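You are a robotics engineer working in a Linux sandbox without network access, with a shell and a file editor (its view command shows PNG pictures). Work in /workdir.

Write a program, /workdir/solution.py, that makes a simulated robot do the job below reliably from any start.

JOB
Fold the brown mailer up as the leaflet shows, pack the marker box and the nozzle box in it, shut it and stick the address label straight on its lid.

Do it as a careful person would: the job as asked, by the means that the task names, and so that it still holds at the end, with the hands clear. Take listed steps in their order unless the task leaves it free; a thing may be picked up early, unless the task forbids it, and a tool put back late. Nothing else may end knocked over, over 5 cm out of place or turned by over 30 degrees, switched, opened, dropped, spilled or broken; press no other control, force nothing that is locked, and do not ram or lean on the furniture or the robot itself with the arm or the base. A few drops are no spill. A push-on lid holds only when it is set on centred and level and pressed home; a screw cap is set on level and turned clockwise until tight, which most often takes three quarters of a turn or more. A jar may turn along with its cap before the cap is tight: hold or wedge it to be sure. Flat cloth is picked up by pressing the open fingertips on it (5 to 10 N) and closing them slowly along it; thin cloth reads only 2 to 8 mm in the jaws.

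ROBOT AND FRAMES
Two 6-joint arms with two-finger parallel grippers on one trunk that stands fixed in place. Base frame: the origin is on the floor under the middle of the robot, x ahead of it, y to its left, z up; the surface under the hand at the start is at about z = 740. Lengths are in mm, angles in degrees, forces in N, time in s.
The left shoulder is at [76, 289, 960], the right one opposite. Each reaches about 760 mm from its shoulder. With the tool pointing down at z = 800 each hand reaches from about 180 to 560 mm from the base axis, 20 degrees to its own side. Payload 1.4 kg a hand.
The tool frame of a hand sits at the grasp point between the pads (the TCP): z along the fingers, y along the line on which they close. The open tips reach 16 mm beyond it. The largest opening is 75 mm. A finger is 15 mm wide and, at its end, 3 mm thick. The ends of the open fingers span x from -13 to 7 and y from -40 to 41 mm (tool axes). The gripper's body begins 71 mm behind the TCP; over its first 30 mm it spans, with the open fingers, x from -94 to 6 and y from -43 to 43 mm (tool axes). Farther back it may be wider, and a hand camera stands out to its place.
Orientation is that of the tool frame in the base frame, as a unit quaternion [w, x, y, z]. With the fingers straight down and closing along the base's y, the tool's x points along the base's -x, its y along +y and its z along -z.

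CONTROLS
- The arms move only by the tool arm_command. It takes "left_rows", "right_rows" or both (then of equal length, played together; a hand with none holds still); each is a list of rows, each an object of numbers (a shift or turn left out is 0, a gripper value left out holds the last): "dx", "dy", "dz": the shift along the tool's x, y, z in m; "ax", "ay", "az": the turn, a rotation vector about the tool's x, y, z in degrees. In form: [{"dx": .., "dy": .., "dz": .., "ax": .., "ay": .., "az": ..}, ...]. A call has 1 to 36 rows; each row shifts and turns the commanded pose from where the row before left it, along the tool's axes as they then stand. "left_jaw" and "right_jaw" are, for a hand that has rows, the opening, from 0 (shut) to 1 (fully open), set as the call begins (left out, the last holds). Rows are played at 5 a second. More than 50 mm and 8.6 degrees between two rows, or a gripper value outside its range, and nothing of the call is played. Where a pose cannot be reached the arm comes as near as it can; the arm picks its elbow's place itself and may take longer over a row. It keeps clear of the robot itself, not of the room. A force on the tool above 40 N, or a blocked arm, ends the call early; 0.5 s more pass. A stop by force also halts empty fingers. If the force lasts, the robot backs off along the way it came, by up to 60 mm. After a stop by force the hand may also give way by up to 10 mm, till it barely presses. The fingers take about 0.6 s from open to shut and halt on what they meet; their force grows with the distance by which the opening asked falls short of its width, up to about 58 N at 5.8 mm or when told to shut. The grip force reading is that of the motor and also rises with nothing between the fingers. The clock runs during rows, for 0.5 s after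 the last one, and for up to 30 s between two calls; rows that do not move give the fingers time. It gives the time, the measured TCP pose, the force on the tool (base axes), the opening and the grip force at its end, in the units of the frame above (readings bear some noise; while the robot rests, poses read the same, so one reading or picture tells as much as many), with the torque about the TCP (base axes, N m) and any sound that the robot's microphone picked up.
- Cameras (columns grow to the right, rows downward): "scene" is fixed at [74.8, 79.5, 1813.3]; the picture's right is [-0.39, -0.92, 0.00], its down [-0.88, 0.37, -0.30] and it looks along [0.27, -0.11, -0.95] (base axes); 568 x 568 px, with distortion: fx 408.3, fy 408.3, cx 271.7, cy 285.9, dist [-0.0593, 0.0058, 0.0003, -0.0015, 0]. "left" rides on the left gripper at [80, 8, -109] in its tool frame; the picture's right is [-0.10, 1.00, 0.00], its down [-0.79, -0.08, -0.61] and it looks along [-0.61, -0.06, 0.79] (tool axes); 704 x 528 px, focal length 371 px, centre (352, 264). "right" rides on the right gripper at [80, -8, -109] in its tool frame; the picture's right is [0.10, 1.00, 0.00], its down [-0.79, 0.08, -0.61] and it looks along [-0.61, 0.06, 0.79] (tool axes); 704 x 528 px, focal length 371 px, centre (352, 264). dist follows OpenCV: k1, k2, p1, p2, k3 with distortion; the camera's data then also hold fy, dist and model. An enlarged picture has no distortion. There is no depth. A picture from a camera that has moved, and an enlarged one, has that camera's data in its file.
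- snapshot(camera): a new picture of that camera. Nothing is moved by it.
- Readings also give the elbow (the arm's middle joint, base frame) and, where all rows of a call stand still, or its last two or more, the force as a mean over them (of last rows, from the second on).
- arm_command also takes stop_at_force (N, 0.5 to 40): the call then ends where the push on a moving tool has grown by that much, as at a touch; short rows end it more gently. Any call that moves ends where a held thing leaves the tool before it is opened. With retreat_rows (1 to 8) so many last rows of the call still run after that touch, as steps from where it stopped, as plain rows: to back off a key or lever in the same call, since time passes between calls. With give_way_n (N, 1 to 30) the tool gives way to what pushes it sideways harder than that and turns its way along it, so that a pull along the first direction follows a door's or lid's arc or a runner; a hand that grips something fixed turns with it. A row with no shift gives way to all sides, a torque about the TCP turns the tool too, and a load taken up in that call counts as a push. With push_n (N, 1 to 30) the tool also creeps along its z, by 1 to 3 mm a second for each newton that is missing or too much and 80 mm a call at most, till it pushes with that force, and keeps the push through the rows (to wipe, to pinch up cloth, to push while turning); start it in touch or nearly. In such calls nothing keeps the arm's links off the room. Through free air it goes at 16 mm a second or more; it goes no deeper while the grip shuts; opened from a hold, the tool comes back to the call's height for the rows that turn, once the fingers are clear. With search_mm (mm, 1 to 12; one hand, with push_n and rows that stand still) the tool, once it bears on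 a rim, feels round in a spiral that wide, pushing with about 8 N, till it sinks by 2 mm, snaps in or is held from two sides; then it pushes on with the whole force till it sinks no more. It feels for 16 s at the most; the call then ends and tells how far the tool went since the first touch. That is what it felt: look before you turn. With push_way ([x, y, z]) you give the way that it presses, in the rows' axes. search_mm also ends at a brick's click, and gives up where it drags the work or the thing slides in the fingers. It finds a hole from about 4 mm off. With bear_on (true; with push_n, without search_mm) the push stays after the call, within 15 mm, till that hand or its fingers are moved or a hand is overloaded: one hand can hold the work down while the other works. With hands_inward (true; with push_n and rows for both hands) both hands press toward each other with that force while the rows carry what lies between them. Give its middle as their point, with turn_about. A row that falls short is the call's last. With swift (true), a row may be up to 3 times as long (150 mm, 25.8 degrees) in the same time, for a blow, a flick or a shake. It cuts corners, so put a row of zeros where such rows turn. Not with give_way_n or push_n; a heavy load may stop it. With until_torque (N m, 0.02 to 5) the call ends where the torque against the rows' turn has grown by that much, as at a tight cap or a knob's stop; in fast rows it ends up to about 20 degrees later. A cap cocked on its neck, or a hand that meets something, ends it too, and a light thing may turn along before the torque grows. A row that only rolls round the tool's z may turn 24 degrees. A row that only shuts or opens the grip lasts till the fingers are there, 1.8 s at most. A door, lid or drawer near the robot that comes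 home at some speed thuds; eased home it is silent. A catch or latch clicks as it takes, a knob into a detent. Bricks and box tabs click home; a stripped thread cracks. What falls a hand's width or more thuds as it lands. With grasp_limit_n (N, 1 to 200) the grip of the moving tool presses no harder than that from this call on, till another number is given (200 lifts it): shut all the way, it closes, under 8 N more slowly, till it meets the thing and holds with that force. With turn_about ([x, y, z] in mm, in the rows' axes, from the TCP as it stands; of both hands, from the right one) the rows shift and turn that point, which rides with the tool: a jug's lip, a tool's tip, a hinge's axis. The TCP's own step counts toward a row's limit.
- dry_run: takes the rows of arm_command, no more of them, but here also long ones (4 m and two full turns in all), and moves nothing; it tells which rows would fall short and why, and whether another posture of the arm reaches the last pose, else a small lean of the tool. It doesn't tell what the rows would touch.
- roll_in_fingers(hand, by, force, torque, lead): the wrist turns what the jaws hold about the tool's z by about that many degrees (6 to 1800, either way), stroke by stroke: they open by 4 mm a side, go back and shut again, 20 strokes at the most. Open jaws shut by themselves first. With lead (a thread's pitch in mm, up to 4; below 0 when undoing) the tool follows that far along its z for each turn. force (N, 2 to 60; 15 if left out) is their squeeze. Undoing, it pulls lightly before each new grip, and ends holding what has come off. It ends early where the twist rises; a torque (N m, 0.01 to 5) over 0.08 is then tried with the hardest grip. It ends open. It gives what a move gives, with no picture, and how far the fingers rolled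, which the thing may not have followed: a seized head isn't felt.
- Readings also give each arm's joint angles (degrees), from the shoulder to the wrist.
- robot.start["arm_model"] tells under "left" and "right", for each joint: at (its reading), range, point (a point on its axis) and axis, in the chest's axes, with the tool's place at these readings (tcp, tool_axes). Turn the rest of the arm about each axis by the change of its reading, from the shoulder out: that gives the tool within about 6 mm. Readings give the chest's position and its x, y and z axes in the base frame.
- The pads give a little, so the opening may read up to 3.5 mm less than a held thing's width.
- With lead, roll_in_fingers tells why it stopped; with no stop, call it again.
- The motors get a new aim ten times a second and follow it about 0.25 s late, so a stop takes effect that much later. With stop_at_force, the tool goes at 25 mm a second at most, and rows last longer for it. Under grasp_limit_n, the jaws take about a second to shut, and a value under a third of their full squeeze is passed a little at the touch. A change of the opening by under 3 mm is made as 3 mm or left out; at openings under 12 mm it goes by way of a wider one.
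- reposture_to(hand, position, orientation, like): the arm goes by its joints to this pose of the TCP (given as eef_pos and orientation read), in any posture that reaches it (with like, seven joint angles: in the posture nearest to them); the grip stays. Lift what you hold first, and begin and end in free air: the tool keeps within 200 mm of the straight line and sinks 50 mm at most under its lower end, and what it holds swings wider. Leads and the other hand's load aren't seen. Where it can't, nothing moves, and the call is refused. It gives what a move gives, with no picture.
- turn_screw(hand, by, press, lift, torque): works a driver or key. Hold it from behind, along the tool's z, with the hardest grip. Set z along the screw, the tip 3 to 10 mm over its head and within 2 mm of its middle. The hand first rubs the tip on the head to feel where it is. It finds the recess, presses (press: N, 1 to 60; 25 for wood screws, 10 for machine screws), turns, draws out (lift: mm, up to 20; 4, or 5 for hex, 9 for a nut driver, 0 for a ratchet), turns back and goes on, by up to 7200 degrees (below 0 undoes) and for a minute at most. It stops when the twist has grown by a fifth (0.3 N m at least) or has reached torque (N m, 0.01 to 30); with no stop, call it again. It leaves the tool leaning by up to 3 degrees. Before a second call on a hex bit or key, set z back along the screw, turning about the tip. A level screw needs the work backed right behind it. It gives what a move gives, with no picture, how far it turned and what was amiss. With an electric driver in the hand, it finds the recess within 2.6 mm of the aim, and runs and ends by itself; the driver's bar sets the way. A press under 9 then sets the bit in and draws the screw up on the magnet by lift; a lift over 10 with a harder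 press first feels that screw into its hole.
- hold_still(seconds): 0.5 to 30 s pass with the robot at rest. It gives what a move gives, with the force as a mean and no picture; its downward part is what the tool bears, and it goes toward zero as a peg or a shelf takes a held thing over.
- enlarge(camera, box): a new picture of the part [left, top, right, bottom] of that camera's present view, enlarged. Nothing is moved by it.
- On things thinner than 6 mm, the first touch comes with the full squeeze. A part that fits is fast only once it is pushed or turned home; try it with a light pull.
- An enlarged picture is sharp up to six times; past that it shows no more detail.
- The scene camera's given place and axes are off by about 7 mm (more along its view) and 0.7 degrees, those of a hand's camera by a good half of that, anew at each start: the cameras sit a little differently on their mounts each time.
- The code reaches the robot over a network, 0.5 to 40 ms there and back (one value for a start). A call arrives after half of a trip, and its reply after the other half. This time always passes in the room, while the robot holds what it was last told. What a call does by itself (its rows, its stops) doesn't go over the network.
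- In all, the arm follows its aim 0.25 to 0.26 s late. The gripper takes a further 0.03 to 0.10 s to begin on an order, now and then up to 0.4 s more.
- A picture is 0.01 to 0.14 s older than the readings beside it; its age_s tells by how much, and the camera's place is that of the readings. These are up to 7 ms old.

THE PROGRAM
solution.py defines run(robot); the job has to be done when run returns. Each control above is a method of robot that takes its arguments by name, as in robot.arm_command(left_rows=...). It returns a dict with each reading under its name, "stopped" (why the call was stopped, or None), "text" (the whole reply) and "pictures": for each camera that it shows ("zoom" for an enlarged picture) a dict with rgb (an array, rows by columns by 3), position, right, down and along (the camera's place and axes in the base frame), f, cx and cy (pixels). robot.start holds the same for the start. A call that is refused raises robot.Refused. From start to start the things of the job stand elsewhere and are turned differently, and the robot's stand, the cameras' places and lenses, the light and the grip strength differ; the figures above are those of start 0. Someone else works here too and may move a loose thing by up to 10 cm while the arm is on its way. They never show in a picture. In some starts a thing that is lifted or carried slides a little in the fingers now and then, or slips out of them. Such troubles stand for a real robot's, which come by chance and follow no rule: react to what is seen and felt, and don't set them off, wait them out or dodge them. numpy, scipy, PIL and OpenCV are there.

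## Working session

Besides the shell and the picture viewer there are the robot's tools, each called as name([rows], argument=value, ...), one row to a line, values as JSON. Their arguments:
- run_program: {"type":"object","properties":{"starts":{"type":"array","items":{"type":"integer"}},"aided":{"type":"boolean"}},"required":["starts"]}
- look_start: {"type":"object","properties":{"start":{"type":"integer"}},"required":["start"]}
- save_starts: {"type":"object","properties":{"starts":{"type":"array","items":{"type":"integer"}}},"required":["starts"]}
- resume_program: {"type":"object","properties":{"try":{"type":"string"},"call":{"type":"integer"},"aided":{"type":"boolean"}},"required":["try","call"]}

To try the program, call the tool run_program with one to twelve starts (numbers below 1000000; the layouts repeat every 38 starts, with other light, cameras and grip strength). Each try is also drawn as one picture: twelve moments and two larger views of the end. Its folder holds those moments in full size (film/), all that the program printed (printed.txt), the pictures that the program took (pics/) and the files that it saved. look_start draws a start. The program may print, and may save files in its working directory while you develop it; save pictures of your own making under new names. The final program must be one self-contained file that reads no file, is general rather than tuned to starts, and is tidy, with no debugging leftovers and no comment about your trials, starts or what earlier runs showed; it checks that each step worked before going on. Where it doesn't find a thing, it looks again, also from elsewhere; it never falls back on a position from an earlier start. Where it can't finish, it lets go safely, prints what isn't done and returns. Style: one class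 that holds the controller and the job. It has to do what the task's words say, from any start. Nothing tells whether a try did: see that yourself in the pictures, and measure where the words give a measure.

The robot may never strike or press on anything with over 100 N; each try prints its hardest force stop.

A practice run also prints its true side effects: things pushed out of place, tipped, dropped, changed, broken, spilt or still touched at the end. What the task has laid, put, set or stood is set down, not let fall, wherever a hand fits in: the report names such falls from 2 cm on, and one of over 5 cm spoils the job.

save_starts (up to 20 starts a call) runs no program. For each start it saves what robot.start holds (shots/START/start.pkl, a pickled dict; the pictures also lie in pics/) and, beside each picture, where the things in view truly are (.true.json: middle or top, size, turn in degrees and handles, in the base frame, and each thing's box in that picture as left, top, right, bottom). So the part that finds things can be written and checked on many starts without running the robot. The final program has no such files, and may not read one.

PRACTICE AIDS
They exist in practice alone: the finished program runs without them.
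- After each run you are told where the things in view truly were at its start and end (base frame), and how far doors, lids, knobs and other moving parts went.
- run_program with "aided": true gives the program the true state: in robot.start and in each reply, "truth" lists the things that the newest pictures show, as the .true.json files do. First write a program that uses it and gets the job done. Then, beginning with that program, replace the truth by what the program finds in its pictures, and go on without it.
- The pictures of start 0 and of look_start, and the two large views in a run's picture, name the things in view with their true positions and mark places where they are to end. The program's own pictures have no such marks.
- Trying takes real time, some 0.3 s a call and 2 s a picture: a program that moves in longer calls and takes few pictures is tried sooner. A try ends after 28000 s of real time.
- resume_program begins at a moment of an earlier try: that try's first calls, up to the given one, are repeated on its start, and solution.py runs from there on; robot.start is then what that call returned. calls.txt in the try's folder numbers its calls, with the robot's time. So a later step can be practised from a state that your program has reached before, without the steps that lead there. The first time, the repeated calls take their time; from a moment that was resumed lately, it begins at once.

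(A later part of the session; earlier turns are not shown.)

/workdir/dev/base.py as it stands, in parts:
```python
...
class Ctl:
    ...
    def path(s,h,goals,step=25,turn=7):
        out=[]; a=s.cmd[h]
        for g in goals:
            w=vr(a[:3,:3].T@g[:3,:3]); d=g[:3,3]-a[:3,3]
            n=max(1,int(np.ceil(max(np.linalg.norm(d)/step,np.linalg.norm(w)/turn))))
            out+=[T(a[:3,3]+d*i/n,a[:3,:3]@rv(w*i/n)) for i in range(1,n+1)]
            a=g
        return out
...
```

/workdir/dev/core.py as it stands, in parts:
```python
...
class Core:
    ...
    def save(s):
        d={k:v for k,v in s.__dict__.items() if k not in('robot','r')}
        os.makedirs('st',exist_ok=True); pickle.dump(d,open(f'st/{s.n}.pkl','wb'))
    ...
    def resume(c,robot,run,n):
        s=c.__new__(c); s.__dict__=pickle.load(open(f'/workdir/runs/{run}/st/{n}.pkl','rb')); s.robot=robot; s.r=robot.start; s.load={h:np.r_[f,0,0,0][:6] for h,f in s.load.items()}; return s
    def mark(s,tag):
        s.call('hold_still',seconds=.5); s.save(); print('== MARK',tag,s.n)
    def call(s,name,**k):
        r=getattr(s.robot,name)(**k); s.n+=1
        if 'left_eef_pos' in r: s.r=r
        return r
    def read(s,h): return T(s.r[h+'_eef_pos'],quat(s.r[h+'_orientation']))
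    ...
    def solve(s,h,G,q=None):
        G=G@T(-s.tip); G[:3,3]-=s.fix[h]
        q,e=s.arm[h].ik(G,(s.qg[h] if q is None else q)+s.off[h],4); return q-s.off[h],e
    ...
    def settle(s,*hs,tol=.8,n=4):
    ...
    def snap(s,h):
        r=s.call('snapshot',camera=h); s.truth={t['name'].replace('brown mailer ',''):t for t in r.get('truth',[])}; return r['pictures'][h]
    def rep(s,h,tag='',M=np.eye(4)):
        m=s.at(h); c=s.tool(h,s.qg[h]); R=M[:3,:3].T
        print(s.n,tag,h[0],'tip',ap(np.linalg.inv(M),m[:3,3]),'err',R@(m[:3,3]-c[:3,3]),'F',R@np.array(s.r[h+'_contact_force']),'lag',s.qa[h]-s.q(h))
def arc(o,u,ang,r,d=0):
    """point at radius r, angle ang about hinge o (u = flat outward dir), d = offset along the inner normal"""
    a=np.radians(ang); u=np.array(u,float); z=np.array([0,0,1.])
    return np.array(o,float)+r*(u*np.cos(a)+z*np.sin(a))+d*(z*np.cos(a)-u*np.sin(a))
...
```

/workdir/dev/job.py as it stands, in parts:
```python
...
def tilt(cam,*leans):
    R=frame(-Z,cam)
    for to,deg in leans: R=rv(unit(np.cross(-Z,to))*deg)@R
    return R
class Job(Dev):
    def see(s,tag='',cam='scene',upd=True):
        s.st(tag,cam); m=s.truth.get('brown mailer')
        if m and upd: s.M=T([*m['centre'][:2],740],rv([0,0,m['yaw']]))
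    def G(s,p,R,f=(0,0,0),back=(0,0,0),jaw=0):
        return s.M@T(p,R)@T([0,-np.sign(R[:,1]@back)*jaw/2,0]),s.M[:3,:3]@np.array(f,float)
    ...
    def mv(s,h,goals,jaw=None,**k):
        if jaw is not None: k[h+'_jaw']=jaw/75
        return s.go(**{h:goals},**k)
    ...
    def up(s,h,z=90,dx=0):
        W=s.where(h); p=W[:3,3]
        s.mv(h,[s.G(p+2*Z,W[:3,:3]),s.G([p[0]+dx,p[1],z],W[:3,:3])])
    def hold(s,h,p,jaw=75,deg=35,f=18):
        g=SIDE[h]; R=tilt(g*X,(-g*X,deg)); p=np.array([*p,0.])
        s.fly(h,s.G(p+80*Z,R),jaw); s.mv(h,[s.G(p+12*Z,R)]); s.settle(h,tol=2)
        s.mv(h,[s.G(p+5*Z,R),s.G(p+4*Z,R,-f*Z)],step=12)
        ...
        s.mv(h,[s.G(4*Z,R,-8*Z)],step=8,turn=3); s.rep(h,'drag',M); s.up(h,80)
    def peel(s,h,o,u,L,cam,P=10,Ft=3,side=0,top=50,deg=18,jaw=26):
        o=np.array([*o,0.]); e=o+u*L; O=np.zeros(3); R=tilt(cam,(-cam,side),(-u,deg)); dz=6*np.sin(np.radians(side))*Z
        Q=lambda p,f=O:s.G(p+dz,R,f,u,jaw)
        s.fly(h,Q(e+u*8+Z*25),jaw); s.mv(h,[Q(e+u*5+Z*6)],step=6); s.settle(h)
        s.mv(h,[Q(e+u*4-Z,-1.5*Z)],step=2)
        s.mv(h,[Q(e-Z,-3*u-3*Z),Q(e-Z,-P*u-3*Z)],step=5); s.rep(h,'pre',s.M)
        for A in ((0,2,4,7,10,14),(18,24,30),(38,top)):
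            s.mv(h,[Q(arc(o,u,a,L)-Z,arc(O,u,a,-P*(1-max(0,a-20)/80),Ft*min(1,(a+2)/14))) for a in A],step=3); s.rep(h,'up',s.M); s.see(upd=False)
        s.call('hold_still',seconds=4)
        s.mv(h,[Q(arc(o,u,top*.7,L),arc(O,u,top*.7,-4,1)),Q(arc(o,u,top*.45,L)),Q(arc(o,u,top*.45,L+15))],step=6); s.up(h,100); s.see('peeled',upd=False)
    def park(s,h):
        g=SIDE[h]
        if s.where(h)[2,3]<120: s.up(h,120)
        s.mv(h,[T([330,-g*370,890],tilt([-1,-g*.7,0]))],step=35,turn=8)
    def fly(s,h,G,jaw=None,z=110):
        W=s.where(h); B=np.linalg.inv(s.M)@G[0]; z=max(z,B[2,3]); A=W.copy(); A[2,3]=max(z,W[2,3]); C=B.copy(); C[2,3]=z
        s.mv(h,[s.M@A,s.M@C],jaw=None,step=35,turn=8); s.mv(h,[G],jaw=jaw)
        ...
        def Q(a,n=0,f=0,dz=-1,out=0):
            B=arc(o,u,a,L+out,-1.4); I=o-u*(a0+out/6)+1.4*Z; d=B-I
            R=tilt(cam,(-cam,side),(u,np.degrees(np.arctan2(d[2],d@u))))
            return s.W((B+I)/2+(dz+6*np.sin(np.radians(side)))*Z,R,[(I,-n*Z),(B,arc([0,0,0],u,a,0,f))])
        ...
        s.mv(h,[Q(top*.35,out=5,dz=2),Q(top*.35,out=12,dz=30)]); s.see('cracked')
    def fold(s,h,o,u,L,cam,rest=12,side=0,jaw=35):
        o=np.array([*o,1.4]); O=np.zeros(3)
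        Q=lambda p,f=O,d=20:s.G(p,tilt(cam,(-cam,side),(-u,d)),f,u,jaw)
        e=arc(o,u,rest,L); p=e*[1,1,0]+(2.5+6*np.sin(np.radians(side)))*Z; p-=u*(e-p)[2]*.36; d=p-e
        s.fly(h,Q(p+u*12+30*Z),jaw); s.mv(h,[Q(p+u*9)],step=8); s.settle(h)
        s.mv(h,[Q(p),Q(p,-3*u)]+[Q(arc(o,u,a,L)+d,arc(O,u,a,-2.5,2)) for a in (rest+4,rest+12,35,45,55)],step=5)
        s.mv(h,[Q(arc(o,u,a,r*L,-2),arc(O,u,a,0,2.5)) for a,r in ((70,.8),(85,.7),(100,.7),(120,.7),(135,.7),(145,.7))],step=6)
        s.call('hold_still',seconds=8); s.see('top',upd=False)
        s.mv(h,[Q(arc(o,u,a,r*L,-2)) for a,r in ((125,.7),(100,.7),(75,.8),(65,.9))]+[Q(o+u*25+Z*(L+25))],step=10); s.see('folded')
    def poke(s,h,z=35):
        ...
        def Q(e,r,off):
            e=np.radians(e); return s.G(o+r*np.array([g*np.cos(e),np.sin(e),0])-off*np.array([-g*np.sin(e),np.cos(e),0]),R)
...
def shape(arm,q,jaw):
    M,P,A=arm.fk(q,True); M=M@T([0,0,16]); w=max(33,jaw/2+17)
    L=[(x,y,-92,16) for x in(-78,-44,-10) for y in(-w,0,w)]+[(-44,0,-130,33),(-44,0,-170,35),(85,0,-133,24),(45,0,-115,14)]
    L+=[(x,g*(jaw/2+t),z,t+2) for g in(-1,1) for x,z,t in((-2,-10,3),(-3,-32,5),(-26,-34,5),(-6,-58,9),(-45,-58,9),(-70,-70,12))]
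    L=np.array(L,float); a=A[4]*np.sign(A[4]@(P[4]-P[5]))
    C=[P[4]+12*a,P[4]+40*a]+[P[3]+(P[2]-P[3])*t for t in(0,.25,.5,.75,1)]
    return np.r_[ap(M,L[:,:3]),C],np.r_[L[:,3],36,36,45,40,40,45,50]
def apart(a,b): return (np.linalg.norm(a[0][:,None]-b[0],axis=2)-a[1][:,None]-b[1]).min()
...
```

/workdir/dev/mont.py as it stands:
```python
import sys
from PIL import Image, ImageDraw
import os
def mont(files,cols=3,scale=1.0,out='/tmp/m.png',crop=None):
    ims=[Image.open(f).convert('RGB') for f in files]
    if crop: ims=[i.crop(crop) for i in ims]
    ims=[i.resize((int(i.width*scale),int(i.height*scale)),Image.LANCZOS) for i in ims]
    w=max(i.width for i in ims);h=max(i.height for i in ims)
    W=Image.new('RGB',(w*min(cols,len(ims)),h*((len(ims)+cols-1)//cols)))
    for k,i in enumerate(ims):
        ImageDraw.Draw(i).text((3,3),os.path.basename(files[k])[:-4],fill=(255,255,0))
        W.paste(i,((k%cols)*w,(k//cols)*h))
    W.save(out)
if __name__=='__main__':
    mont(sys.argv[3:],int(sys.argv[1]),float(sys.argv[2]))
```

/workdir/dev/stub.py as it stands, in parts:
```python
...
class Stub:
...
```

resume_program(try="024_start35", call=25, aided=true)

```text
start 35: the program ran to its end; ended at 115 s after 55 calls; force stops 0; side effects: parcel is still touched; parcel back is still touched; picture: runs/030_start35/film.png
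truly, at the start (base frame, mm): brown mailer middle [408.0, -31.0, 741.0], turned -90.0 degrees; marker box middle [412.0, 330.0, 758.0], turned 32.0 degrees; brown mailer inside top [412.0, -31.0, 743.0], turned -90.0 degrees; nozzle box middle [483.0, 375.0, 758.0], turned 32.0 degrees; address label middle [463.0, -379.0, 815.0], turned -95.0 degrees; brown mailer right front ear middle [321.0, -147.0, 741.0], turned to -0.0 degrees (shut 90.0, open 0.0); brown mailer front wall middle [319.0, -32.0, 741.0], turned to 0.0 degrees (shut 90.0, open 0.0); brown mailer right outer wall middle [408.0, -157.0, 741.0], turned to -0.0 degrees (shut 90.0, open 0.0); brown mailer right wall top middle [409.0, -193.0, 741.0], turned to 0.0 degrees (shut 90.0, open 0.0); brown mailer right inner wall middle [409.0, -228.0, 741.0], turned to 0.0 degrees (shut 90.0, open 0.0); brown mailer left front ear middle [320.0, 83.0, 741.0], turned to -0.0 degrees (shut 90.0, open 0.0); brown mailer left wall top middle [407.0, 131.0, 741.0], turned to 0.0 degrees (shut 90.0, open 0.0); brown mailer left inner wall middle [407.0, 166.0, 741.0], turned to 0.0 degrees (shut 90.0, open 0.0); brown mailer left outer wall middle [407.0, 95.0, 741.0], turned to -0.0 degrees (shut 90.0, open 0.0); brown mailer right back ear middle [496.0, -146.0, 741.0], turned to 0.0 degrees (shut 90.0, open 0.0); brown mailer back wall middle [497.0, -31.0, 741.0], turned to -0.0 degrees (shut 90.0, open 0.0)
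truly, at the end (base frame, mm): brown mailer middle [384.0, -26.0, 741.0], turned -90.0 degrees; marker box middle [412.0, 330.0, 758.0], turned 32.0 degrees; brown mailer inside top [388.0, -26.0, 743.0], turned -90.0 degrees; nozzle box middle [483.0, 375.0, 758.0], turned 32.0 degrees; brown mailer back wall middle [474.0, -26.0, 741.0], turned to -0.0 degrees (shut 90.0, open 0.0); brown mailer left back ear middle [471.0, 89.0, 742.0], turned to 0.1 degrees (shut 90.0, open 0.0); brown mailer right back ear middle [473.0, -138.0, 753.0], turned to 26.9 degrees (shut 90.0, open 0.0); brown mailer lid middle [561.0, -25.0, 741.0], turned to 0.0 degrees (shut 90.0, open 0.0); brown mailer left outer wall middle [384.0, 100.0, 742.0], turned to 0.1 degrees (shut 90.0, open 0.0); brown mailer right outer wall middle [385.0, -152.0, 742.0], turned to 0.0 degrees (shut 90.0, open 0.0); brown mailer right wall top middle [385.0, -188.0, 742.0], turned to -0.0 degrees (shut 90.0, open 0.0); brown mailer right inner wall middle [386.0, -223.0, 742.0], turned to -0.0 degrees (shut 90.0, open 0.0); brown mailer left lid wing middle [560.0, 81.0, 742.0], turned to 0.1 degrees (shut 90.0, open 0.0); brown mailer front wall middle [296.0, -27.0, 742.0], turned to 0.6 degrees (shut 90.0, open 0.0); brown mailer right lid wing middle [562.0, -131.0, 742.0], turned to 0.1 degrees (shut 90.0, open 0.0); brown mailer left wall top middle [383.0, 136.0, 742.0], turned to -0.0 degrees (shut 90.0, open 0.0)
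truly, parts that move: brown mailer right front ear turns from 90 (shut) to 0 (open) degrees: -0 at the start, -0 to -0 on the way, 0 at the end; brown mailer front wall turns from 90 (shut) to 0 (open) degrees: 0 at the start, 0 to 0.7 on the way, 0.6 at the end; brown mailer right outer wall turns from 90 (shut) to 0 (open) degrees: -0 at the start, -0 to -0 on the way, 0 at the end; brown mailer right wall top turns from 90 (shut) to 0 (open) degrees: 0 at the start, 0 to 0 on the way, -0 at the end; brown mailer right inner wall turns from 90 (shut) to 0 (open) degrees: 0 at the start, 0 to 0 on the way, -0 at the end; brown mailer left front ear turns from 90 (shut) to 0 (open) degrees: -0 at the start, -0 to -0 on the way, 0 at the end; brown mailer left wall top turns from 90 (shut) to 0 (open) degrees: 0 at the start, 0 to 0 on the way, -0 at the end; brown mailer left inner wall turns from 90 (shut) to 0 (open) degrees: 0 at the start, 0 to 0 on the way, 0 at the end
29   | M (array([0., 0., 1.]), -90.0, 0)
34   | M (array([0., 0., 1.]), -90.0, 0)
40 pre r tip [  38.4 -104.8    8.1] err [3.4 4.1 3.2] F [ 2.1 -8.7  1.1] lag [-1.7 -0.4 -2.  -7.4  6.5 -2.4]
41 up r tip [ 18.4 -49.5  58. ] err [-16.6  57.4  37.5] F [-0.4 -0.3 -1.9] lag [-0.3 -0.2 -0.8  0.3  0.5 -0.3]
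42   | M (array([0., 1., 1.]), -90.0, 0)
43 up r tip [ 25.  -55.   62.1] err [-10.   45.2  24.9] F [ 0.2  0.6 -1.9] lag [-0.4 -0.6 -0.6  0.4 -0.3 -0.2]
44   | M (array([0., 1., 1.]), -90.0, 0)
45 up r tip [ 32.3 -58.7  66.3] err [-2.7 27.  11.8] F [ 0.1 -0.5 -0.9] lag [-0.6 -0.5 -1.   0.8 -0.8 -0.4]
46   | M (array([0., 1., 1.]), -90.0, 0)
50 peeled  | M (array([0., 1., 1.]), -90.0, 0)
51   | M (array([0., 1., 1.]), -90.0, 0)
68 pre r tip [126.7  75.4   2.9] err [-2.9 -6.6 -1.4] F [ 8.6 -2.2  1.3] lag [ 2.3  0.2 -1.2 -2.6 -6.4  1.8]
69 up r tip [124.5  75.7  17.5] err [-3.6 -6.3  0.6] F [ 8.7 -0.8 -1.1] lag [ 2.3 -0.9 -1.3 -3.1 -7.2  2.3]
70  rbe=15 | M (array([0., 0., 1.]), -90.0, 0)
71 up r tip [119.   76.3  31.2] err [-3.7 -5.6  0.9] F [ 5.8 -0.8  1.5] lag [ 1.9 -0.2 -1.  -2.3 -5.   2. ]
72  rbe=32 | M (array([0., 0., 1.]), -90.0, 0)
73 up r tip [108.3  76.3  44.4] err [-2.7 -5.6  0.3] F [ 3.6 -0.5  1.9] lag [ 1.4  0.1 -0.9 -1.2 -2.4  1.6]
74  rbe=51 | M (array([0., 0., 1.]), -90.0, 0)
78 peeled rbe=26 | M (array([0., 0., 1.]), -90.0, 0)
79  rbe=26 | M (array([0., 0., 1.]), -90.0, 0)
== MARK peeled 80
```

```bash
cd /workdir; python - <<'EOF'
s=open('/workdir/dev/job.py').read()
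s=s.replace('''        s.mv(h,[Q(e+u*4-Z,-1.5*Z)],step=2)
        s.mv(h,[Q(e-Z,-3*u-3*Z),Q(e-Z,-P*u-3*Z)],step=5); s.rep(h,'pre',s.M)
''','''        s.mv(h,[Q(e+u*4-Z,-1.5*Z),Q(e+u*4-Z,-4*Z)],step=3); s.rep(h,'land',s.M)
        s.mv(h,[Q(e-Z,-5*u-4*Z)],step=5); s.rep(h,'slide',s.M)
        s.mv(h,[Q(e-Z,-P*u-4*Z)],step=5); s.rep(h,'pre',s.M); s.snap(h)
''')
open('/workdir/dev/job.py','w').write(s)
EOF
cat > solution.py <<'EOF'
import sys; sys.path.insert(0,'/workdir/dev')
from job import *
def run(robot):
    s=Job.resume(robot,'030_start35',80)
    s.park('right'); s.up('left',60); s.see()
    s.hold('left',(0,22),f=22); s.see(); s.mark('held')
    s.peel('right',(35,-56.4),-Y,64.8,X,P=10,Ft=3,side=18); s.see()
    s.mark('peeled')
EOF
python dev/stub.py 35
```

```text
83  {'table': (12, 83)}
== MARK held 88
96  {'arms': (13, 94), 'plat': (16, 93)}
97  {'arms': (7, 97)}
98  {'arms': (7, 98)}
101 peeled {'arms': (10, 100)}
== MARK peeled 102
end {}
```

resume_program(try="030_start35", call=80, aided=true)

```text
start 35: the program ran to its end; ended at 165 s after 35 calls; force stops 1, the hardest at 40 N; side effects: parcel is still touched; picture: runs/031_start35/film.png
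truly, at the start (base frame, mm): brown mailer middle [408.0, -31.0, 741.0], turned -90.0 degrees; marker box middle [412.0, 330.0, 758.0], turned 32.0 degrees; brown mailer inside top [412.0, -31.0, 743.0], turned -90.0 degrees; nozzle box middle [483.0, 375.0, 758.0], turned 32.0 degrees; address label middle [463.0, -379.0, 815.0], turned -95.0 degrees; brown mailer right front ear middle [321.0, -147.0, 741.0], turned to -0.0 degrees (shut 90.0, open 0.0); brown mailer front wall middle [319.0, -32.0, 741.0], turned to 0.0 degrees (shut 90.0, open 0.0); brown mailer right outer wall middle [408.0, -157.0, 741.0], turned to -0.0 degrees (shut 90.0, open 0.0); brown mailer right wall top middle [409.0, -193.0, 741.0], turned to 0.0 degrees (shut 90.0, open 0.0); brown mailer right inner wall middle [409.0, -228.0, 741.0], turned to 0.0 degrees (shut 90.0, open 0.0); brown mailer left front ear middle [320.0, 83.0, 741.0], turned to -0.0 degrees (shut 90.0, open 0.0); brown mailer left wall top middle [407.0, 131.0, 741.0], turned to 0.0 degrees (shut 90.0, open 0.0); brown mailer left inner wall middle [407.0, 166.0, 741.0], turned to 0.0 degrees (shut 90.0, open 0.0); brown mailer left outer wall middle [407.0, 95.0, 741.0], turned to -0.0 degrees (shut 90.0, open 0.0); brown mailer right back ear middle [496.0, -146.0, 741.0], turned to 0.0 degrees (shut 90.0, open 0.0); brown mailer back wall middle [497.0, -31.0, 741.0], turned to -0.0 degrees (shut 90.0, open 0.0)
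truly, at the end (base frame, mm): brown mailer middle [385.0, -27.0, 741.0], turned -89.0 degrees; marker box middle [412.0, 330.0, 758.0], turned 32.0 degrees; brown mailer inside top [389.0, -27.0, 743.0], turned -89.0 degrees; nozzle box middle [483.0, 375.0, 758.0], turned 32.0 degrees; address label middle [463.0, -379.0, 815.0], turned -95.0 degrees; brown mailer back wall middle [474.0, -26.0, 741.0], turned to -0.0 degrees (shut 90.0, open 0.0); brown mailer front wall middle [296.0, -28.0, 742.0], turned to 0.0 degrees (shut 90.0, open 0.0); brown mailer left outer wall middle [384.0, 99.0, 742.0], turned to 0.4 degrees (shut 90.0, open 0.0); brown mailer left back ear middle [472.0, 89.0, 742.0], turned to 0.3 degrees (shut 90.0, open 0.0); brown mailer right front ear middle [298.0, -143.0, 742.0], turned to 0.0 degrees (shut 90.0, open 0.0); brown mailer right back ear middle [474.0, -139.0, 753.0], turned to 26.8 degrees (shut 90.0, open 0.0); brown mailer right outer wall middle [386.0, -153.0, 742.0], turned to 0.0 degrees (shut 90.0, open 0.0); brown mailer left front ear middle [296.0, 87.0, 742.0], turned to 0.0 degrees (shut 90.0, open 0.0); brown mailer left wall top middle [384.0, 135.0, 742.0], turned to -0.0 degrees (shut 90.0, open 0.0); brown mailer lid middle [562.0, -25.0, 741.0], turned to 0.0 degrees (shut 90.0, open 0.0); brown mailer right wall top middle [387.0, -189.0, 742.0], turned to -0.0 degrees (shut 90.0, open 0.0)
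truly, parts that move: brown mailer right front ear turns from 90 (shut) to 0 (open) degrees: -0 at the start, -0 to -0 on the way, 0 at the end; brown mailer front wall turns from 90 (shut) to 0 (open) degrees: 0 at the start, 0 to 0.7 on the way, 0 at the end; brown mailer right outer wall turns from 90 (shut) to 0 (open) degrees: -0 at the start, -0 to -0 on the way, 0 at the end; brown mailer right wall top turns from 90 (shut) to 0 (open) degrees: 0 at the start, 0 to 0 on the way, -0 at the end; brown mailer right inner wall turns from 90 (shut) to 0 (open) degrees: 0 at the start, 0 to 0 on the way, -0 at the end; brown mailer left front ear turns from 90 (shut) to 0 (open) degrees: -0 at the start, -0 to -0 on the way, 0 at the end; brown mailer left wall top turns from 90 (shut) to 0 (open) degrees: 0 at the start, 0 to 0 on the way, -0 at the end; brown mailer left inner wall turns from 90 (shut) to 0 (open) degrees: 0 at the start, 0 to 0 on the way, 0 at the end
84  rbe=26 | M (array([0., 0., 2.]), -90.0, 0)
91  rbe=26 | M (array([0., 0., 1.]), -90.0, 0)
== MARK held 92
100 land r tip [  40.4 -119.     5.1] err [ 5.4 -6.1  0.2] F [ 1.2 -2.5 10.3] lag [-0.4  2.5  0.4  0.9 -0.9  0.4]
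101 slide r tip [  41.6 -107.4    5.8] err [6.6 1.4 1. ] F [ 3.1 -6.1  5.7] lag [-0.9  0.9 -1.2 -3.3  2.3 -1.2]
102 pre r tip [  42.  -105.2    7.1] err [7.  3.6 2.3] F [ 0.3 -8.3  0.1] lag [-1.5 -0.2 -1.9 -7.4  6.  -2.3]
  >> 104 stopped in row 16 (left hand): the force on the tool passed its limit at 40 N (the readings are from after the stop); the commanded pose is now the measured one
104 up r tip [ 37.9 -97.2  26.1] err [0. 0. 0.] F [-0.5  0.4  1.3] lag [0. 0. 0. 0. 0. 0.]
105  rbe=26 | M (array([1., 1., 2.]), -89.0, 0)
106 up r tip [ 27.8 -58.5  56.2] err [-7.3 41.6 18.9] F [-0.  -1.1 -1.5] lag [-0.8 -1.4 -0.9  0.4 -0.6 -0.3]
107  rbe=26 | M (array([1., 1., 1.]), -89.0, 0)
108 up r tip [ 34.8 -61.7  61.2] err [-0.3 24.   6.7] F [-0.6 -1.  -1.6] lag [-0.6 -1.2 -0.9  0.2 -0.4 -0.2]
109  rbe=26 | M (array([1., 1., 1.]), -89.0, 0)
113 peeled rbe=26 | M (array([1., 1., 1.]), -89.0, 0)
114  rbe=26 | M (array([1., 1., 1.]), -89.0, 0)
== MARK peeled 115
```

```bash
cd /workdir; ls runs/031_start35/pics | head -40; tail -n 30 runs/031_start35/calls.txt | cut -c1-200
```

```text
105_zoom.json
105_zoom.png
113_zoom.json
113_zoom.png
127_right.json
127_right.png
129_zoom.json
129_zoom.png
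132_zoom.json
132_zoom.png
134_zoom.json
134_zoom.png
139_zoom.json
139_zoom.png
140_zoom.json
140_zoom.png
86 122.4 s arm_command
87 123.8 s arm_command
88 124.5 s arm_command
89 125.3 s arm_command
90 128.1 s arm_command
91 128.1 s enlarge
92 129.1 s hold_still
93 131.9 s arm_command
94 133.2 s arm_command
95 134.6 s arm_command
96 135.3 s arm_command
97 136.1 s arm_command
98 136.8 s arm_command
99 137.6 s arm_command
100 139.7 s arm_command
101 141.3 s arm_command
102 142.8 s arm_command
103 142.9 s snapshot
104 146.8 s arm_command
105 146.8 s enlarge
106 152.2 s arm_command
107 152.2 s enlarge
108 154.6 s arm_command
109 154.7 s enlarge
110 159.2 s hold_still
111 161.8 s arm_command
112 163.3 s arm_command
113 163.4 s enlarge
114 163.4 s enlarge
115 164.5 s hold_still
```

```bash
cd /workdir; python dev/mont.py 2 1 runs/031_start35/pics/127_right.png runs/031_start35/pics/129_zoom.png
```

```text
(no output)
```

View /tmp/m.png

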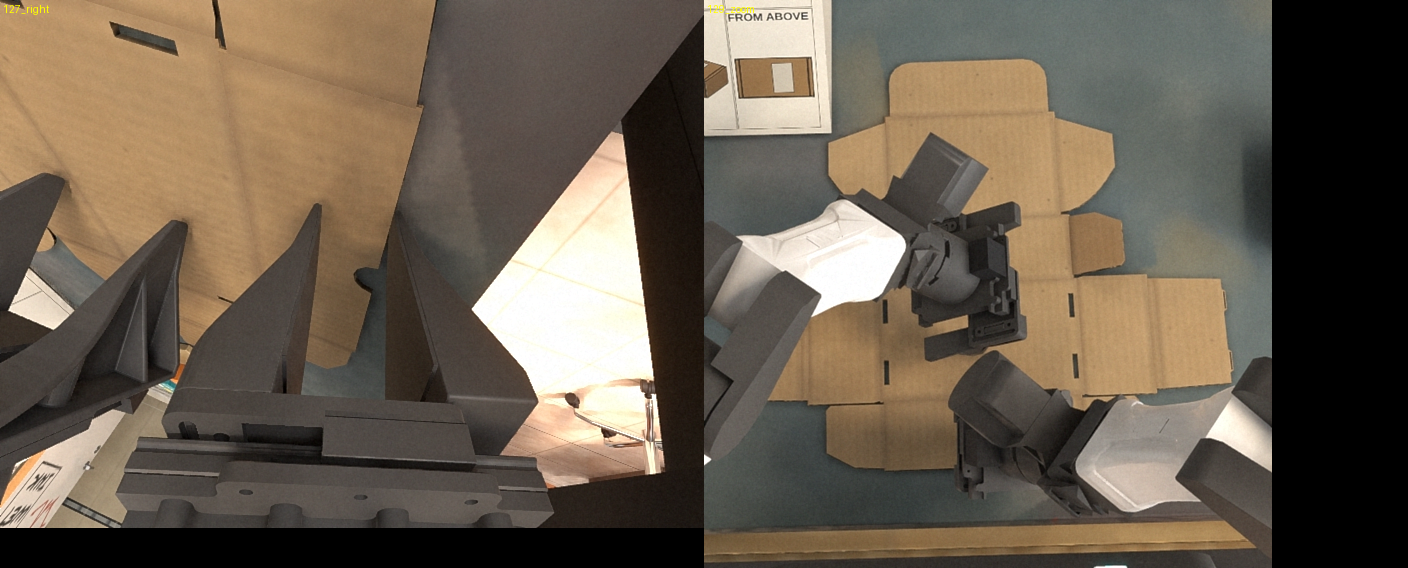

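```bash
cd /workdir; python - <<'EOF'
from PIL import Image
im=Image.open('runs/031_start35/pics/127_right.png').crop((290,170,440,290)).resize((900,720),Image.BICUBIC); im.save('/tmp/m.png')
EOF
```

```text
(no output)
```

View /tmp/m.png

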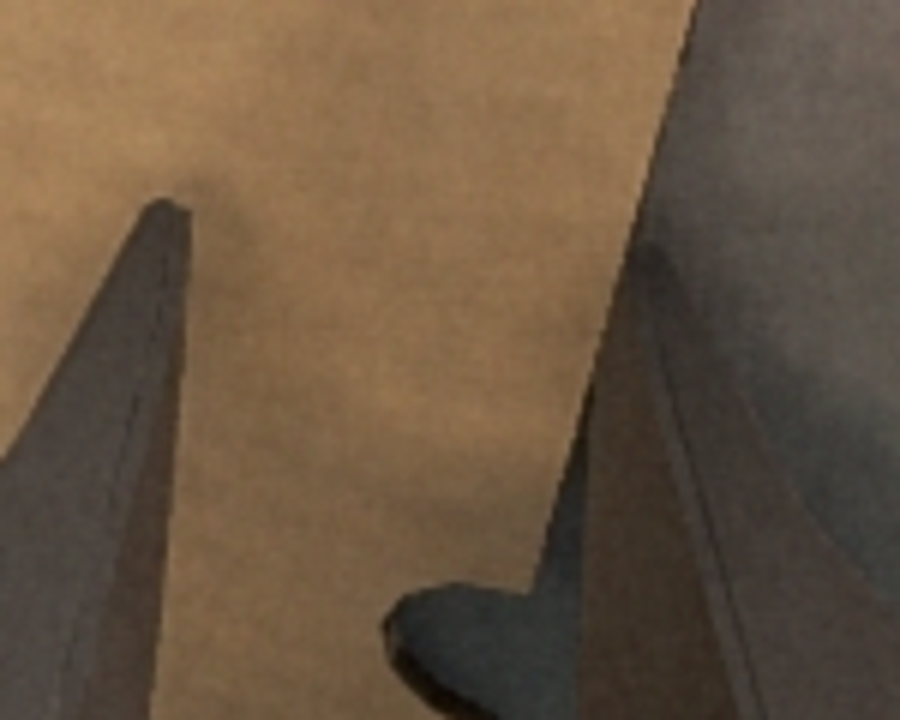

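```bash
cd /workdir; python - <<'EOF'
s=open('/workdir/dev/job.py').read()
s=s.replace('''    def hold(s,h,p,jaw=75,deg=35,f=18):
        g=SIDE[h]; R=tilt(g*X,(-g*X,deg));''','''    def hold(s,h,p,jaw=75,deg=35,f=18,az=0):
        c=rv(Z*az*SIDE[h])@X*SIDE[h]; R=tilt(c,(-c,deg));''')
s=s.replace("for A in ((0,2,4,7,10,14),(18,24,30),(38,top)):","for A in ((0,),(2,4),(7,10,14),(18,24,30),(38,top)):")
open('/workdir/dev/job.py','w').write(s)
EOF
cat > solution.py <<'EOF'
import sys; sys.path.insert(0,'/workdir/dev')
from job import *
def run(robot):
    s=Job.resume(robot,'030_start35',80)
    s.park('right'); s.up('left',60); s.see()
    s.hold('left',(10,15),f=22,az=35); s.see(); s.mark('held')
    s.peel('right',(50,-56.4),-Y,64.8,X,P=8,Ft=3,side=0,deg=10,jaw=45); s.see()
    s.mark('peeled')
EOF
python dev/stub.py 35
```

```text
83  {'table': (12, 83)}
== MARK held 88
96  {'arms': (-11, 92)}
97  {'arms': (-11, 97)}
98  {'arms': (-15, 98)}
99  {'arms': (-17, 99)}
100  {'arms': (-23, 100)}
103 peeled {'arms': (-24, 102)}
== MARK peeled 104
end {}
```

```bash
cd /workdir; cat > /tmp/a.py <<'EOF'
import sys; sys.path.insert(0,'/workdir/dev')
from job import *
import stub
r=stub.Stub(35); s=Job.resume(r,'030_start35',80)
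def sh(h,G,jaw):
    q,e=s.solve(h,G,np.array([0,30,90,40,90,0.]))
    if e>1: q,e=s.solve(h,G)
    return shape(s.arm[h],q+s.off[h],jaw),e,q
for az in (0,20,35,50):
  for deg in (35,42):
    for hp,hj in (((10,15),75),((0,30),75),((10,35),40),((20,60),75)):
        c=rv(-Z*az)@X*-1; A,e,q=sh('left',s.G([*hp,3],tilt(c,(-c,deg)))[0],hj); out=[]
        for x in (35,55,75):
          for a in (0,45):
            B,e2,_=sh('right',s.G(arc([x,-56.4,0],-Y,a,64.8),tilt(X,(Y,10)),back=-Y,jaw=45)[0],45); out.append(round(apart(A,B)))
        print(az,deg,hp,hj,round(e),q.round(),out)
EOF
python /tmp/a.py
```

```text
0 35 (10, 15) 75 0 [ 37.  43. 101.  10.  59. -46.] [0, -29, 3, -24, 0, -12]
0 35 (0, 30) 75 0 [ 35.  44.  99.  12.  58. -48.] [16, -12, 15, -7, 17, -1]
0 35 (10, 35) 40 0 [ 36.  46.  95.  13.  59. -47.] [26, -11, 27, -6, 32, 2]
0 35 (20, 60) 75 0 [ 35.  51.  86.  18.  58. -48.] [42, -4, 45, 5, 45, 18]
0 42 (10, 15) 75 0 [ 35.  42. 107.   0.  53. -45.] [2, -26, 0, -13, 4, -16]
0 42 (0, 30) 75 0 [ 33.  43. 104.   3.  52. -48.] [17, -9, 15, 1, 19, 1]
0 42 (10, 35) 40 0 [ 33.  45. 101.   4.  53. -47.] [20, -9, 25, 0, 35, 14]
0 42 (20, 60) 75 0 [ 33.  49.  92.   9.  52. -48.] [40, -1, 43, 13, 45, 26]
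20 35 (10, 15) 75 0 [ 36.  49.  88.  28.  53. -69.] [6, -8, 4, -9, 5, -16]
20 35 (0, 30) 75 0 [ 34.  50.  85.  31.  52. -72.] [19, 4, 20, -1, 19, 2]
20 35 (10, 35) 40 0 [ 34.  52.  82.  33.  52. -71.] [40, 3, 39, 10, 39, 20]
20 35 (20, 60) 75 0 [ 34.  58.  70.  39.  52. -72.] [48, 11, 47, 22, 48, 29]
20 42 (10, 15) 75 0 [ 33.  49.  91.  24.  46. -71.] [8, -5, 11, -11, 8, -4]
20 42 (0, 30) 75 0 [ 31.  50.  88.  28.  45. -73.] [23, 5, 23, 5, 24, 14]
20 42 (10, 35) 40 0 [ 32.  52.  84.  29.  45. -72.] [44, 11, 45, 21, 44, 26]
20 42 (20, 60) 75 0 [ 31.  58.  73.  35.  45. -73.] [52, 19, 53, 31, 52, 34]
35 35 (10, 15) 75 0 [ 35.  55.  76.  45.  51. -88.] [6, -6, 10, -12, 6, -4]
35 35 (0, 30) 75 0 [ 33.  57.  72.  48.  51. -90.] [21, 5, 21, 4, 23, 13]
35 35 (10, 35) 40 0 [ 34.  59.  68.  50.  51. -89.] [41, 9, 41, 20, 41, 23]
35 35 (20, 60) 75 0 [ 33.  67.  52.  58.  51. -90.] [51, 6, 51, 16, 51, 29]
35 42 (10, 15) 75 0 [ 33.  57.  75.  46.  44. -91.] [13, -2, 13, -2, 15, 10]
35 42 (0, 30) 75 0 [ 31.  59.  71.  50.  44. -94.] [30, 11, 28, 16, 32, 25]
35 42 (10, 35) 40 0 [ 32.  61.  67.  52.  44. -93.] [47, 15, 49, 28, 47, 33]
35 42 (20, 60) 75 0 [ 31.  69.  50.  60.  44. -93.] [51, 15, 59, 26, 58, 41]
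50 35 (10, 15) 75 0 [  36.   63.   61.   63.   52. -106.] [12, -3, 12, -3, 14, 10]
50 35 (0, 30) 75 0 [  34.   65.   56.   66.   52. -108.] [28, 5, 27, 15, 32, 25]
50 35 (10, 35) 40 0 [  34.   68.   50.   69.   52. -107.] [43, 1, 44, 9, 43, 22]
50 35 (20, 60) 75 17 [  34.   83.   19.   81.   52. -108.] [8, -20, 21, 0, 37, 20]
50 42 (10, 15) 75 0 [  33.   67.   55.   69.   46. -110.] [23, 3, 21, 12, 26, 22]
50 42 (0, 30) 75 0 [  31.   70.   48.   74.   46. -113.] [36, 10, 37, 23, 43, 37]
50 42 (10, 35) 40 0 [  32.   74.   40.   77.   46. -112.] [34, -1, 46, 18, 52, 32]
50 42 (20, 60) 75 31 [  32.   85.   17.   81.   46. -111.] [13, -8, 28, 11, 45, 32]
```

```bash
cd /workdir; cut -c1-220 runs/029_start35/printed.txt | head -40; echo; cut -c1-220 runs/027_start35/printed.txt | head -30
```

```text
28   | M (array([0., 0., 1.]), -90.0, 0)
29 w75.0 r tip [ 51.  -88.8 109.6] err [ 1.  -2.1 -0.4] F [ 1.8 -2.3 -0.4] lag [ 0.2  1.  -1.   0.4  0.5  0.3]
30 w75.0 r tip [ 50.7 -89.   25.3] err [ 0.7 -2.3 -1.1] F [-1.1  0.7  0.1] lag [-0.   0.7  0.3 -0.4  0.3 -0.1]
31 w75.0 r tip [ 50.9 -89.4   5.7] err [ 0.9 -2.7 -0.7] F [-0.3 -0.1  0.6] lag [-0.   0.7  0.4 -0.6  0.3 -0.1]
32 w75.0 r tip [ 50.6 -87.9   6.3] err [ 0.6 -1.2 -0.1] F [ 0.7 -0.7 -0.5] lag [-0.3 -0.6 -0.6 -0.6 -0.4 -0.4]
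33 w75.0 r tip [ 46.9 -84.4   6.9] err [-3.2  2.3  0.4] F [ 1.3 -0.6  0.1] lag [-0.3 -0.5 -0.5 -0.  -0.2 -0.2]
34 w75.0 r tip [ 50.  -87.1   7. ] err [-0.1 -0.4  0.6] F [-1.1  0.9  0.2] lag [0.1 0.8 0.3 0.3 0.3 0.2]
35 w75.0 r tip [ 51.8 -94.   -3.9] err [ 1.7 -7.2 -4.4] F [ 0.8  1.3 25. ] lag [-0.1  6.4  3.1 -0.9 -8.5  0.4]
  >> 36 stopped in row 2 (right hand): the force on the tool passed its limit at 40 N (the readings are from after the stop); the commanded pose is now the measured one
36 w70.1 r tip [ 53.2 -87.   -0.2] err [ 3.1 -1.5 -0.6] F [0.3 0.1 1.1] lag [-0.3  6.6  2.9 -1.6 -9.2 -0. ]
37 w70.1 r tip [ 52.3 -89.7  -1.1] err [  2.3  -9.7 -20.2] F [-0.  -0.9 23.2] lag [ -9.7  24.2 -31.8  23.4 -16.6 -16.6]
38 w71.1 r tip [ 53.2 -82.9  15.5] err [ 3.1 -2.9 -3.6] F [ 1.9 -2.1 21.2] lag [ -0.5   5.3   0.6 -13.2   0.1  -3.3]
crack w 70.1 71.1 [ 1.7 -1.9 22.7]
40 top  | M (array([1., 1., 1.]), -90.0, 0)
41 w71.9 r tip [ 50.9 -90.4   4.5] err [ 0.9 -5.5 -2.8] F [-0.6  1.4 22.5] lag [ 0.5  5.   2.4 -4.4 -3.3 -0.3]
42 w74.6 r tip [ 50.9 -91.6   5. ] err [ 0.9 -6.7 -2.3] F [-0.6  0.4 23.8] lag [ 0.3  5.1  2.4 -4.5 -3.4 -0.5]
43 w74.9 r tip [ 48.5 -93.2  37. ] err [-1.5 -3.5 -2.5] F [-1.6  1.3 -1.5] lag [ 0.1 -0.7 -1.2  1.1  0.7  0. ]
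44 cracked  | M (array([1., 1., 2.]), -90.0, 0)
crack w 68.9 0.0 [-1.6  0.2 16.3]
56 top rbe=10 | M (array([3., 0., 2.]), -90.0, 0)
60 cracked rbe=8 | M (array([0., 0., 1.]), -90.0, 0)
crack w 66.2 0.0 [ 2.5  0.8 12.6]
74 top lbe=7 rbe=8 | M (array([-5., -1.,  2.]), -89.0, 0)
78 cracked lbe=6 | M (array([-1., -1.,  2.]), -90.0, 0)
== MARK cracked 79

32 above [  71.3 -124.4    5.6] [ 71.1 -49.4   8.4] [ 0.8 -1.8  1.9] [0.1] 75.0 0.0
34 land [  73.1 -130.3   -4.9] [ 73.1 -55.3  -3.6] [-0.4  0.6 26.2] [0.1] 75.0 0.0
36 squeeze [  72.1 -124.9   -4.3] [ 72.1 -54.   -2.8] [ 0.3 -0.8 24.1] [0.1] 70.9 13.7
38 0 [  71.5 -124.2   -3.2] [ 71.5 -53.4  -1.7] [-0.3 -1.2 19.3] [0.2] 70.8 13.3
40 2 [  71.7 -124.3   -1.9] [ 71.5 -53.5  -2. ] [-0.  -1.5 21.1] [1.8] 70.8 13.2
42 4 [  72.  -124.     0.2] [ 71.9 -53.4  -2.3] [-0.4 -1.9 21.4] [3.8] 70.7 12.1
44 7 [  71.9 -123.2    3.9] [ 71.9 -52.8  -2. ] [ 0.3 -0.9 22. ] [7.1] 70.6 12.4
46 10 [  72.  -122.6    6.9] [ 71.9 -52.8  -1.7] [ 0.7 -1.6 20. ] [9.6] 70.4 12.1
48 14 [  72.2 -121.1   11.1] [ 72.1 -52.1  -1.9] [ 0.1 -2.1 19.7] [13.7] 70.2 10.0
50 18 [  72.4 -119.9   15.2] [ 72.2 -52.1  -2. ] [ 0.4 -3.7 19.5] [17.6] 70.0 8.6
52 23 [  72.7 -117.6   20.1] [ 72.5 -54.9  -2. ] [ 1.3 -3.  18.7] [22.5] 66.5 7.7
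  >> 53 the right forearm leant on something, up to 15 N
54 30 [ 71.2 -98.   15.3] [ 70.3 -59.5  -2. ] [ 2.7 -4.4 14.8] [4.7] 42.2 0.1
```

```bash
cd /workdir; cat > solution.py <<'EOF'
import sys; sys.path.insert(0,'/workdir/dev')
from job import *
def run(robot):
    s=Job.resume(robot,'030_start35',80)
    s.park('right'); s.up('left',60); s.see()
    s.hold('left',(25,30),jaw=30,deg=40,f=25,az=35); s.see(); s.mark('held')
    s.peel('right',(40,-56.4),-Y,64.8,X,P=8,Ft=3,side=0,deg=10,jaw=42,top=42); s.see()
    s.mark('peeled')
EOF
python dev/stub.py 35
```

```text
83  {'table': (12, 83)}
== MARK held 88
96  {'arms': (0, 89)}
99  {'arms': (16, 99)}
100  {'arms': (4, 100)}
103 peeled {'arms': (-6, 102)}
== MARK peeled 104
end {}
```

```bash
cd /workdir; python - <<'EOF'
s=open('/workdir/dev/job.py').read()
a=s.index("    def peel("); b=s.index("    def park(")
s=s[:a]+'''    def peel(s,h,o,u,L,cam,P=8,Ft=3,side=0,top=50,deg=10,jaw=42,first=None,dbg=False):
        o=np.array([*o,0.]); e=o+u*L; O=np.zeros(3); dz=6*np.sin(np.radians(side))*Z
        Q=lambda p,f=O,a=0:s.G(p+dz,tilt(cam,(-cam,side),(-u,deg+max(0,a-12)*.55)),f,u,jaw)
        s.fly(h,Q(e+u*8+Z*25),jaw)
        if first: first()
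        s.mv(h,[Q(e+u*5+Z*6)],step=6); s.settle(h)
        s.mv(h,[Q(e+u*4-Z,-1.5*Z),Q(e+u*4-Z,-3*Z)],step=3); dbg and s.rep(h,'land',s.M)
        s.mv(h,[Q(e-Z,-4*u-3*Z)],step=5); dbg and s.rep(h,'slide',s.M)
        s.mv(h,[Q(e-Z,-P*u-3*Z)],step=5); s.rep(h,'pre',s.M)
        for A in ((0,2,4,7,10),(14,18,24),(30,top)):
            s.mv(h,[Q(arc(o,u,a,L)-Z,arc(O,u,a,-P*(1-max(0,a-20)/80),Ft*min(1,(a+2)/14)),a) for a in A],step=3)
            if dbg: s.rep(h,'up',s.M); s.see(upd=False)
        s.call('hold_still',seconds=4)
        s.mv(h,[Q(arc(o,u,top*.7,L),arc(O,u,top*.7,-4,1),top),Q(arc(o,u,top*.45,L),O,top),Q(arc(o,u,top*.45,L+15),O,top)],step=6); s.up(h,100); s.see('peeled',upd=False)
'''+s[b:]
open('/workdir/dev/job.py','w').write(s)
EOF
cat > solution.py <<'EOF'
import sys; sys.path.insert(0,'/workdir/dev')
from job import *
def run(robot):
    s=Job.resume(robot,'030_start35',80)
    s.park('right'); s.park('left'); s.see()
    s.peel('right',(40,-56.4),-Y,64.8,X,top=42,first=lambda:s.hold('left',(25,30),jaw=30,deg=40,f=25,az=35),dbg=True); s.see()
    s.mark('peeled')
EOF
python dev/stub.py 35
```

```text
84  {'table': (12, 83)}
95  {'arms': (7, 87)}
100 peeled {'plat': (14, 99)}
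== MARK peeled 101
end {}
```

resume_program(try="030_start35", call=80, aided=true)

```text
start 35: the program ran to its end; ended at 163 s after 31 calls; force stops 0; side effects: parcel is still touched; picture: runs/032_start35/film.png
truly, at the start (base frame, mm): brown mailer middle [408.0, -31.0, 741.0], turned -90.0 degrees; marker box middle [412.0, 330.0, 758.0], turned 32.0 degrees; brown mailer inside top [412.0, -31.0, 743.0], turned -90.0 degrees; nozzle box middle [483.0, 375.0, 758.0], turned 32.0 degrees; address label middle [463.0, -379.0, 815.0], turned -95.0 degrees; brown mailer right front ear middle [321.0, -147.0, 741.0], turned to -0.0 degrees (shut 90.0, open 0.0); brown mailer front wall middle [319.0, -32.0, 741.0], turned to 0.0 degrees (shut 90.0, open 0.0); brown mailer right outer wall middle [408.0, -157.0, 741.0], turned to -0.0 degrees (shut 90.0, open 0.0); brown mailer right wall top middle [409.0, -193.0, 741.0], turned to 0.0 degrees (shut 90.0, open 0.0); brown mailer right inner wall middle [409.0, -228.0, 741.0], turned to 0.0 degrees (shut 90.0, open 0.0); brown mailer left front ear middle [320.0, 83.0, 741.0], turned to -0.0 degrees (shut 90.0, open 0.0); brown mailer left wall top middle [407.0, 131.0, 741.0], turned to 0.0 degrees (shut 90.0, open 0.0); brown mailer left inner wall middle [407.0, 166.0, 741.0], turned to 0.0 degrees (shut 90.0, open 0.0); brown mailer left outer wall middle [407.0, 95.0, 741.0], turned to -0.0 degrees (shut 90.0, open 0.0); brown mailer right back ear middle [496.0, -146.0, 741.0], turned to 0.0 degrees (shut 90.0, open 0.0); brown mailer back wall middle [497.0, -31.0, 741.0], turned to -0.0 degrees (shut 90.0, open 0.0)
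truly, at the end (base frame, mm): brown mailer middle [385.0, -26.0, 741.0], turned -90.0 degrees; marker box middle [412.0, 330.0, 758.0], turned 32.0 degrees; brown mailer inside top [389.0, -26.0, 743.0], turned -90.0 degrees; nozzle box middle [483.0, 375.0, 758.0], turned 32.0 degrees; address label middle [463.0, -379.0, 815.0], turned -95.0 degrees; brown mailer back wall middle [474.0, -26.0, 741.0], turned to 0.0 degrees (shut 90.0, open 0.0); brown mailer right back ear middle [473.0, -138.0, 753.0], turned to 26.8 degrees (shut 90.0, open 0.0); brown mailer front wall middle [297.0, -27.0, 751.0], turned to 16.3 degrees (shut 90.0, open 0.0); brown mailer right outer wall middle [386.0, -152.0, 742.0], turned to 0.0 degrees (shut 90.0, open 0.0); brown mailer right front ear middle [299.0, -142.0, 750.0], turned to 0.0 degrees (shut 90.0, open 0.0); brown mailer lid middle [561.0, -25.0, 742.0], turned to -0.0 degrees (shut 90.0, open 0.0); brown mailer left back ear middle [471.0, 89.0, 742.0], turned to 0.1 degrees (shut 90.0, open 0.0); brown mailer left outer wall middle [384.0, 100.0, 742.0], turned to 0.1 degrees (shut 90.0, open 0.0); brown mailer right wall top middle [386.0, -188.0, 742.0], turned to -0.0 degrees (shut 90.0, open 0.0); brown mailer right lid wing middle [562.0, -131.0, 742.0], turned to 0.1 degrees (shut 90.0, open 0.0); brown mailer left front ear middle [297.0, 88.0, 750.0], turned to 0.0 degrees (shut 90.0, open 0.0)
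truly, parts that move: brown mailer right front ear turns from 90 (shut) to 0 (open) degrees: -0 at the start, -0 to -0 on the way, 0 at the end; brown mailer front wall turns from 90 (shut) to 0 (open) degrees: 0 at the start, 0 to 34.5 on the way, 16.3 at the end; brown mailer right outer wall turns from 90 (shut) to 0 (open) degrees: -0 at the start, -0 to -0 on the way, 0 at the end; brown mailer right wall top turns from 90 (shut) to 0 (open) degrees: 0 at the start, 0 to 0 on the way, -0 at the end; brown mailer right inner wall turns from 90 (shut) to 0 (open) degrees: 0 at the start, 0 to 0 on the way, -0 at the end; brown mailer left front ear turns from 90 (shut) to 0 (open) degrees: -0 at the start, -0 to -0 on the way, 0 at the end; brown mailer left wall top turns from 90 (shut) to 0 (open) degrees: 0 at the start, 0 to 0 on the way, -0 at the end; brown mailer left inner wall turns from 90 (shut) to 0 (open) degrees: 0 at the start, 0 to 0 on the way, -0 at the end
85  rbe=26 | M (array([0., 0., 2.]), -90.0, 0)
97 land r tip [  43.1 -108.6    2. ] err [ 3.1 -4.1 -0.6] F [-2.5  0.5  4.9] lag [-0.3  1.6  0.3 -0.8 -0.9  0.1]
98 slide r tip [ 40.6 -98.8   3. ] err [0.6 1.8 0.3] F [ 2.7 -5.6  2.7] lag [-0.9  1.  -0.9 -3.6  2.2 -1.2]
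99 pre r tip [ 40.6 -97.1   3.6] err [0.6 3.5 1. ] F [-0.9 -5.8  0.3] lag [-1.5 -0.8 -1.6 -6.7  5.2 -2.1]
100 up r tip [ 40.5 -95.8  14.7] err [0.5 3.7 0.8] F [ 0.8 -7.1 -3.1] lag [-1.6 -1.7 -2.1 -6.   6.6 -2.1]
101  fw=9 rbe=26 | M (array([0., 0., 1.]), -90.0, 0)
102 up r tip [ 40.5 -93.9  29.5] err [ 0.5  1.6 -1.8] F [-0.2 -6.9 -2.1] lag [-0.9 -1.6 -0.6 -6.1  6.7 -1.7]
103  fw=20 rbe=26 | M (array([0., 1., 2.]), -90.0, 0)
104 up r tip [ 40.5 -88.8  45.9] err [ 0.5 -3.  -5.8] F [-1.8 -2.9 -1.8] lag [-0.6 -1.4 -0.3 -4.   5.4 -1.1]
105  fw=34 rbe=26 | M (array([0., 1., 2.]), -90.0, 0)
109 peeled fw=16 rbe=26 | M (array([0., 1., 1.]), -90.0, 0)
110  fw=16 rbe=26 | M (array([0., 1., 1.]), -90.0, 0)
== MARK peeled 111
```

```bash
cd /workdir
python - <<'EOF'
s=open('/workdir/dev/job.py').read()
s=s.replace("def fold(s,h,o,u,L,cam,rest=12,side=0,jaw=35):","def fold(s,h,o,u,L,cam,rest=12,side=0,jaw=35,first=None):")
s=s.replace("s.fly(h,Q(p+u*12+30*Z),jaw); s.mv","s.fly(h,Q(p+u*20+30*Z),jaw); first and first(); s.mv")
open('/workdir/dev/job.py','w').write(s)
EOF
cat > solution.py <<'EOF'
import sys; sys.path.insert(0,'/workdir/dev')
from job import *
def run(robot):
    s=Job.resume(robot,'032_start35',111)
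    s.up('left',60); s.hold('left',(-15,28),jaw=40,deg=40,f=20,az=20); s.see()
    s.fold('right',(68,-56.4),-Y,64.8,X,rest=16,side=25,jaw=25)
    s.mark('front')
    s.fold('right',(89.9,84),X,52.1,-Y,rest=26,side=15,jaw=25)
    s.mark('ear')
    s.poke('right')
    s.mark('poked')
EOF
python dev/stub.py 35
```

```text
116  {'plat': (5, 112), 'table': (-14, 112)}
124 top {'plat': (10, 117)}
== MARK front 126
== MARK ear 134
== MARK poked 147
end {}
```

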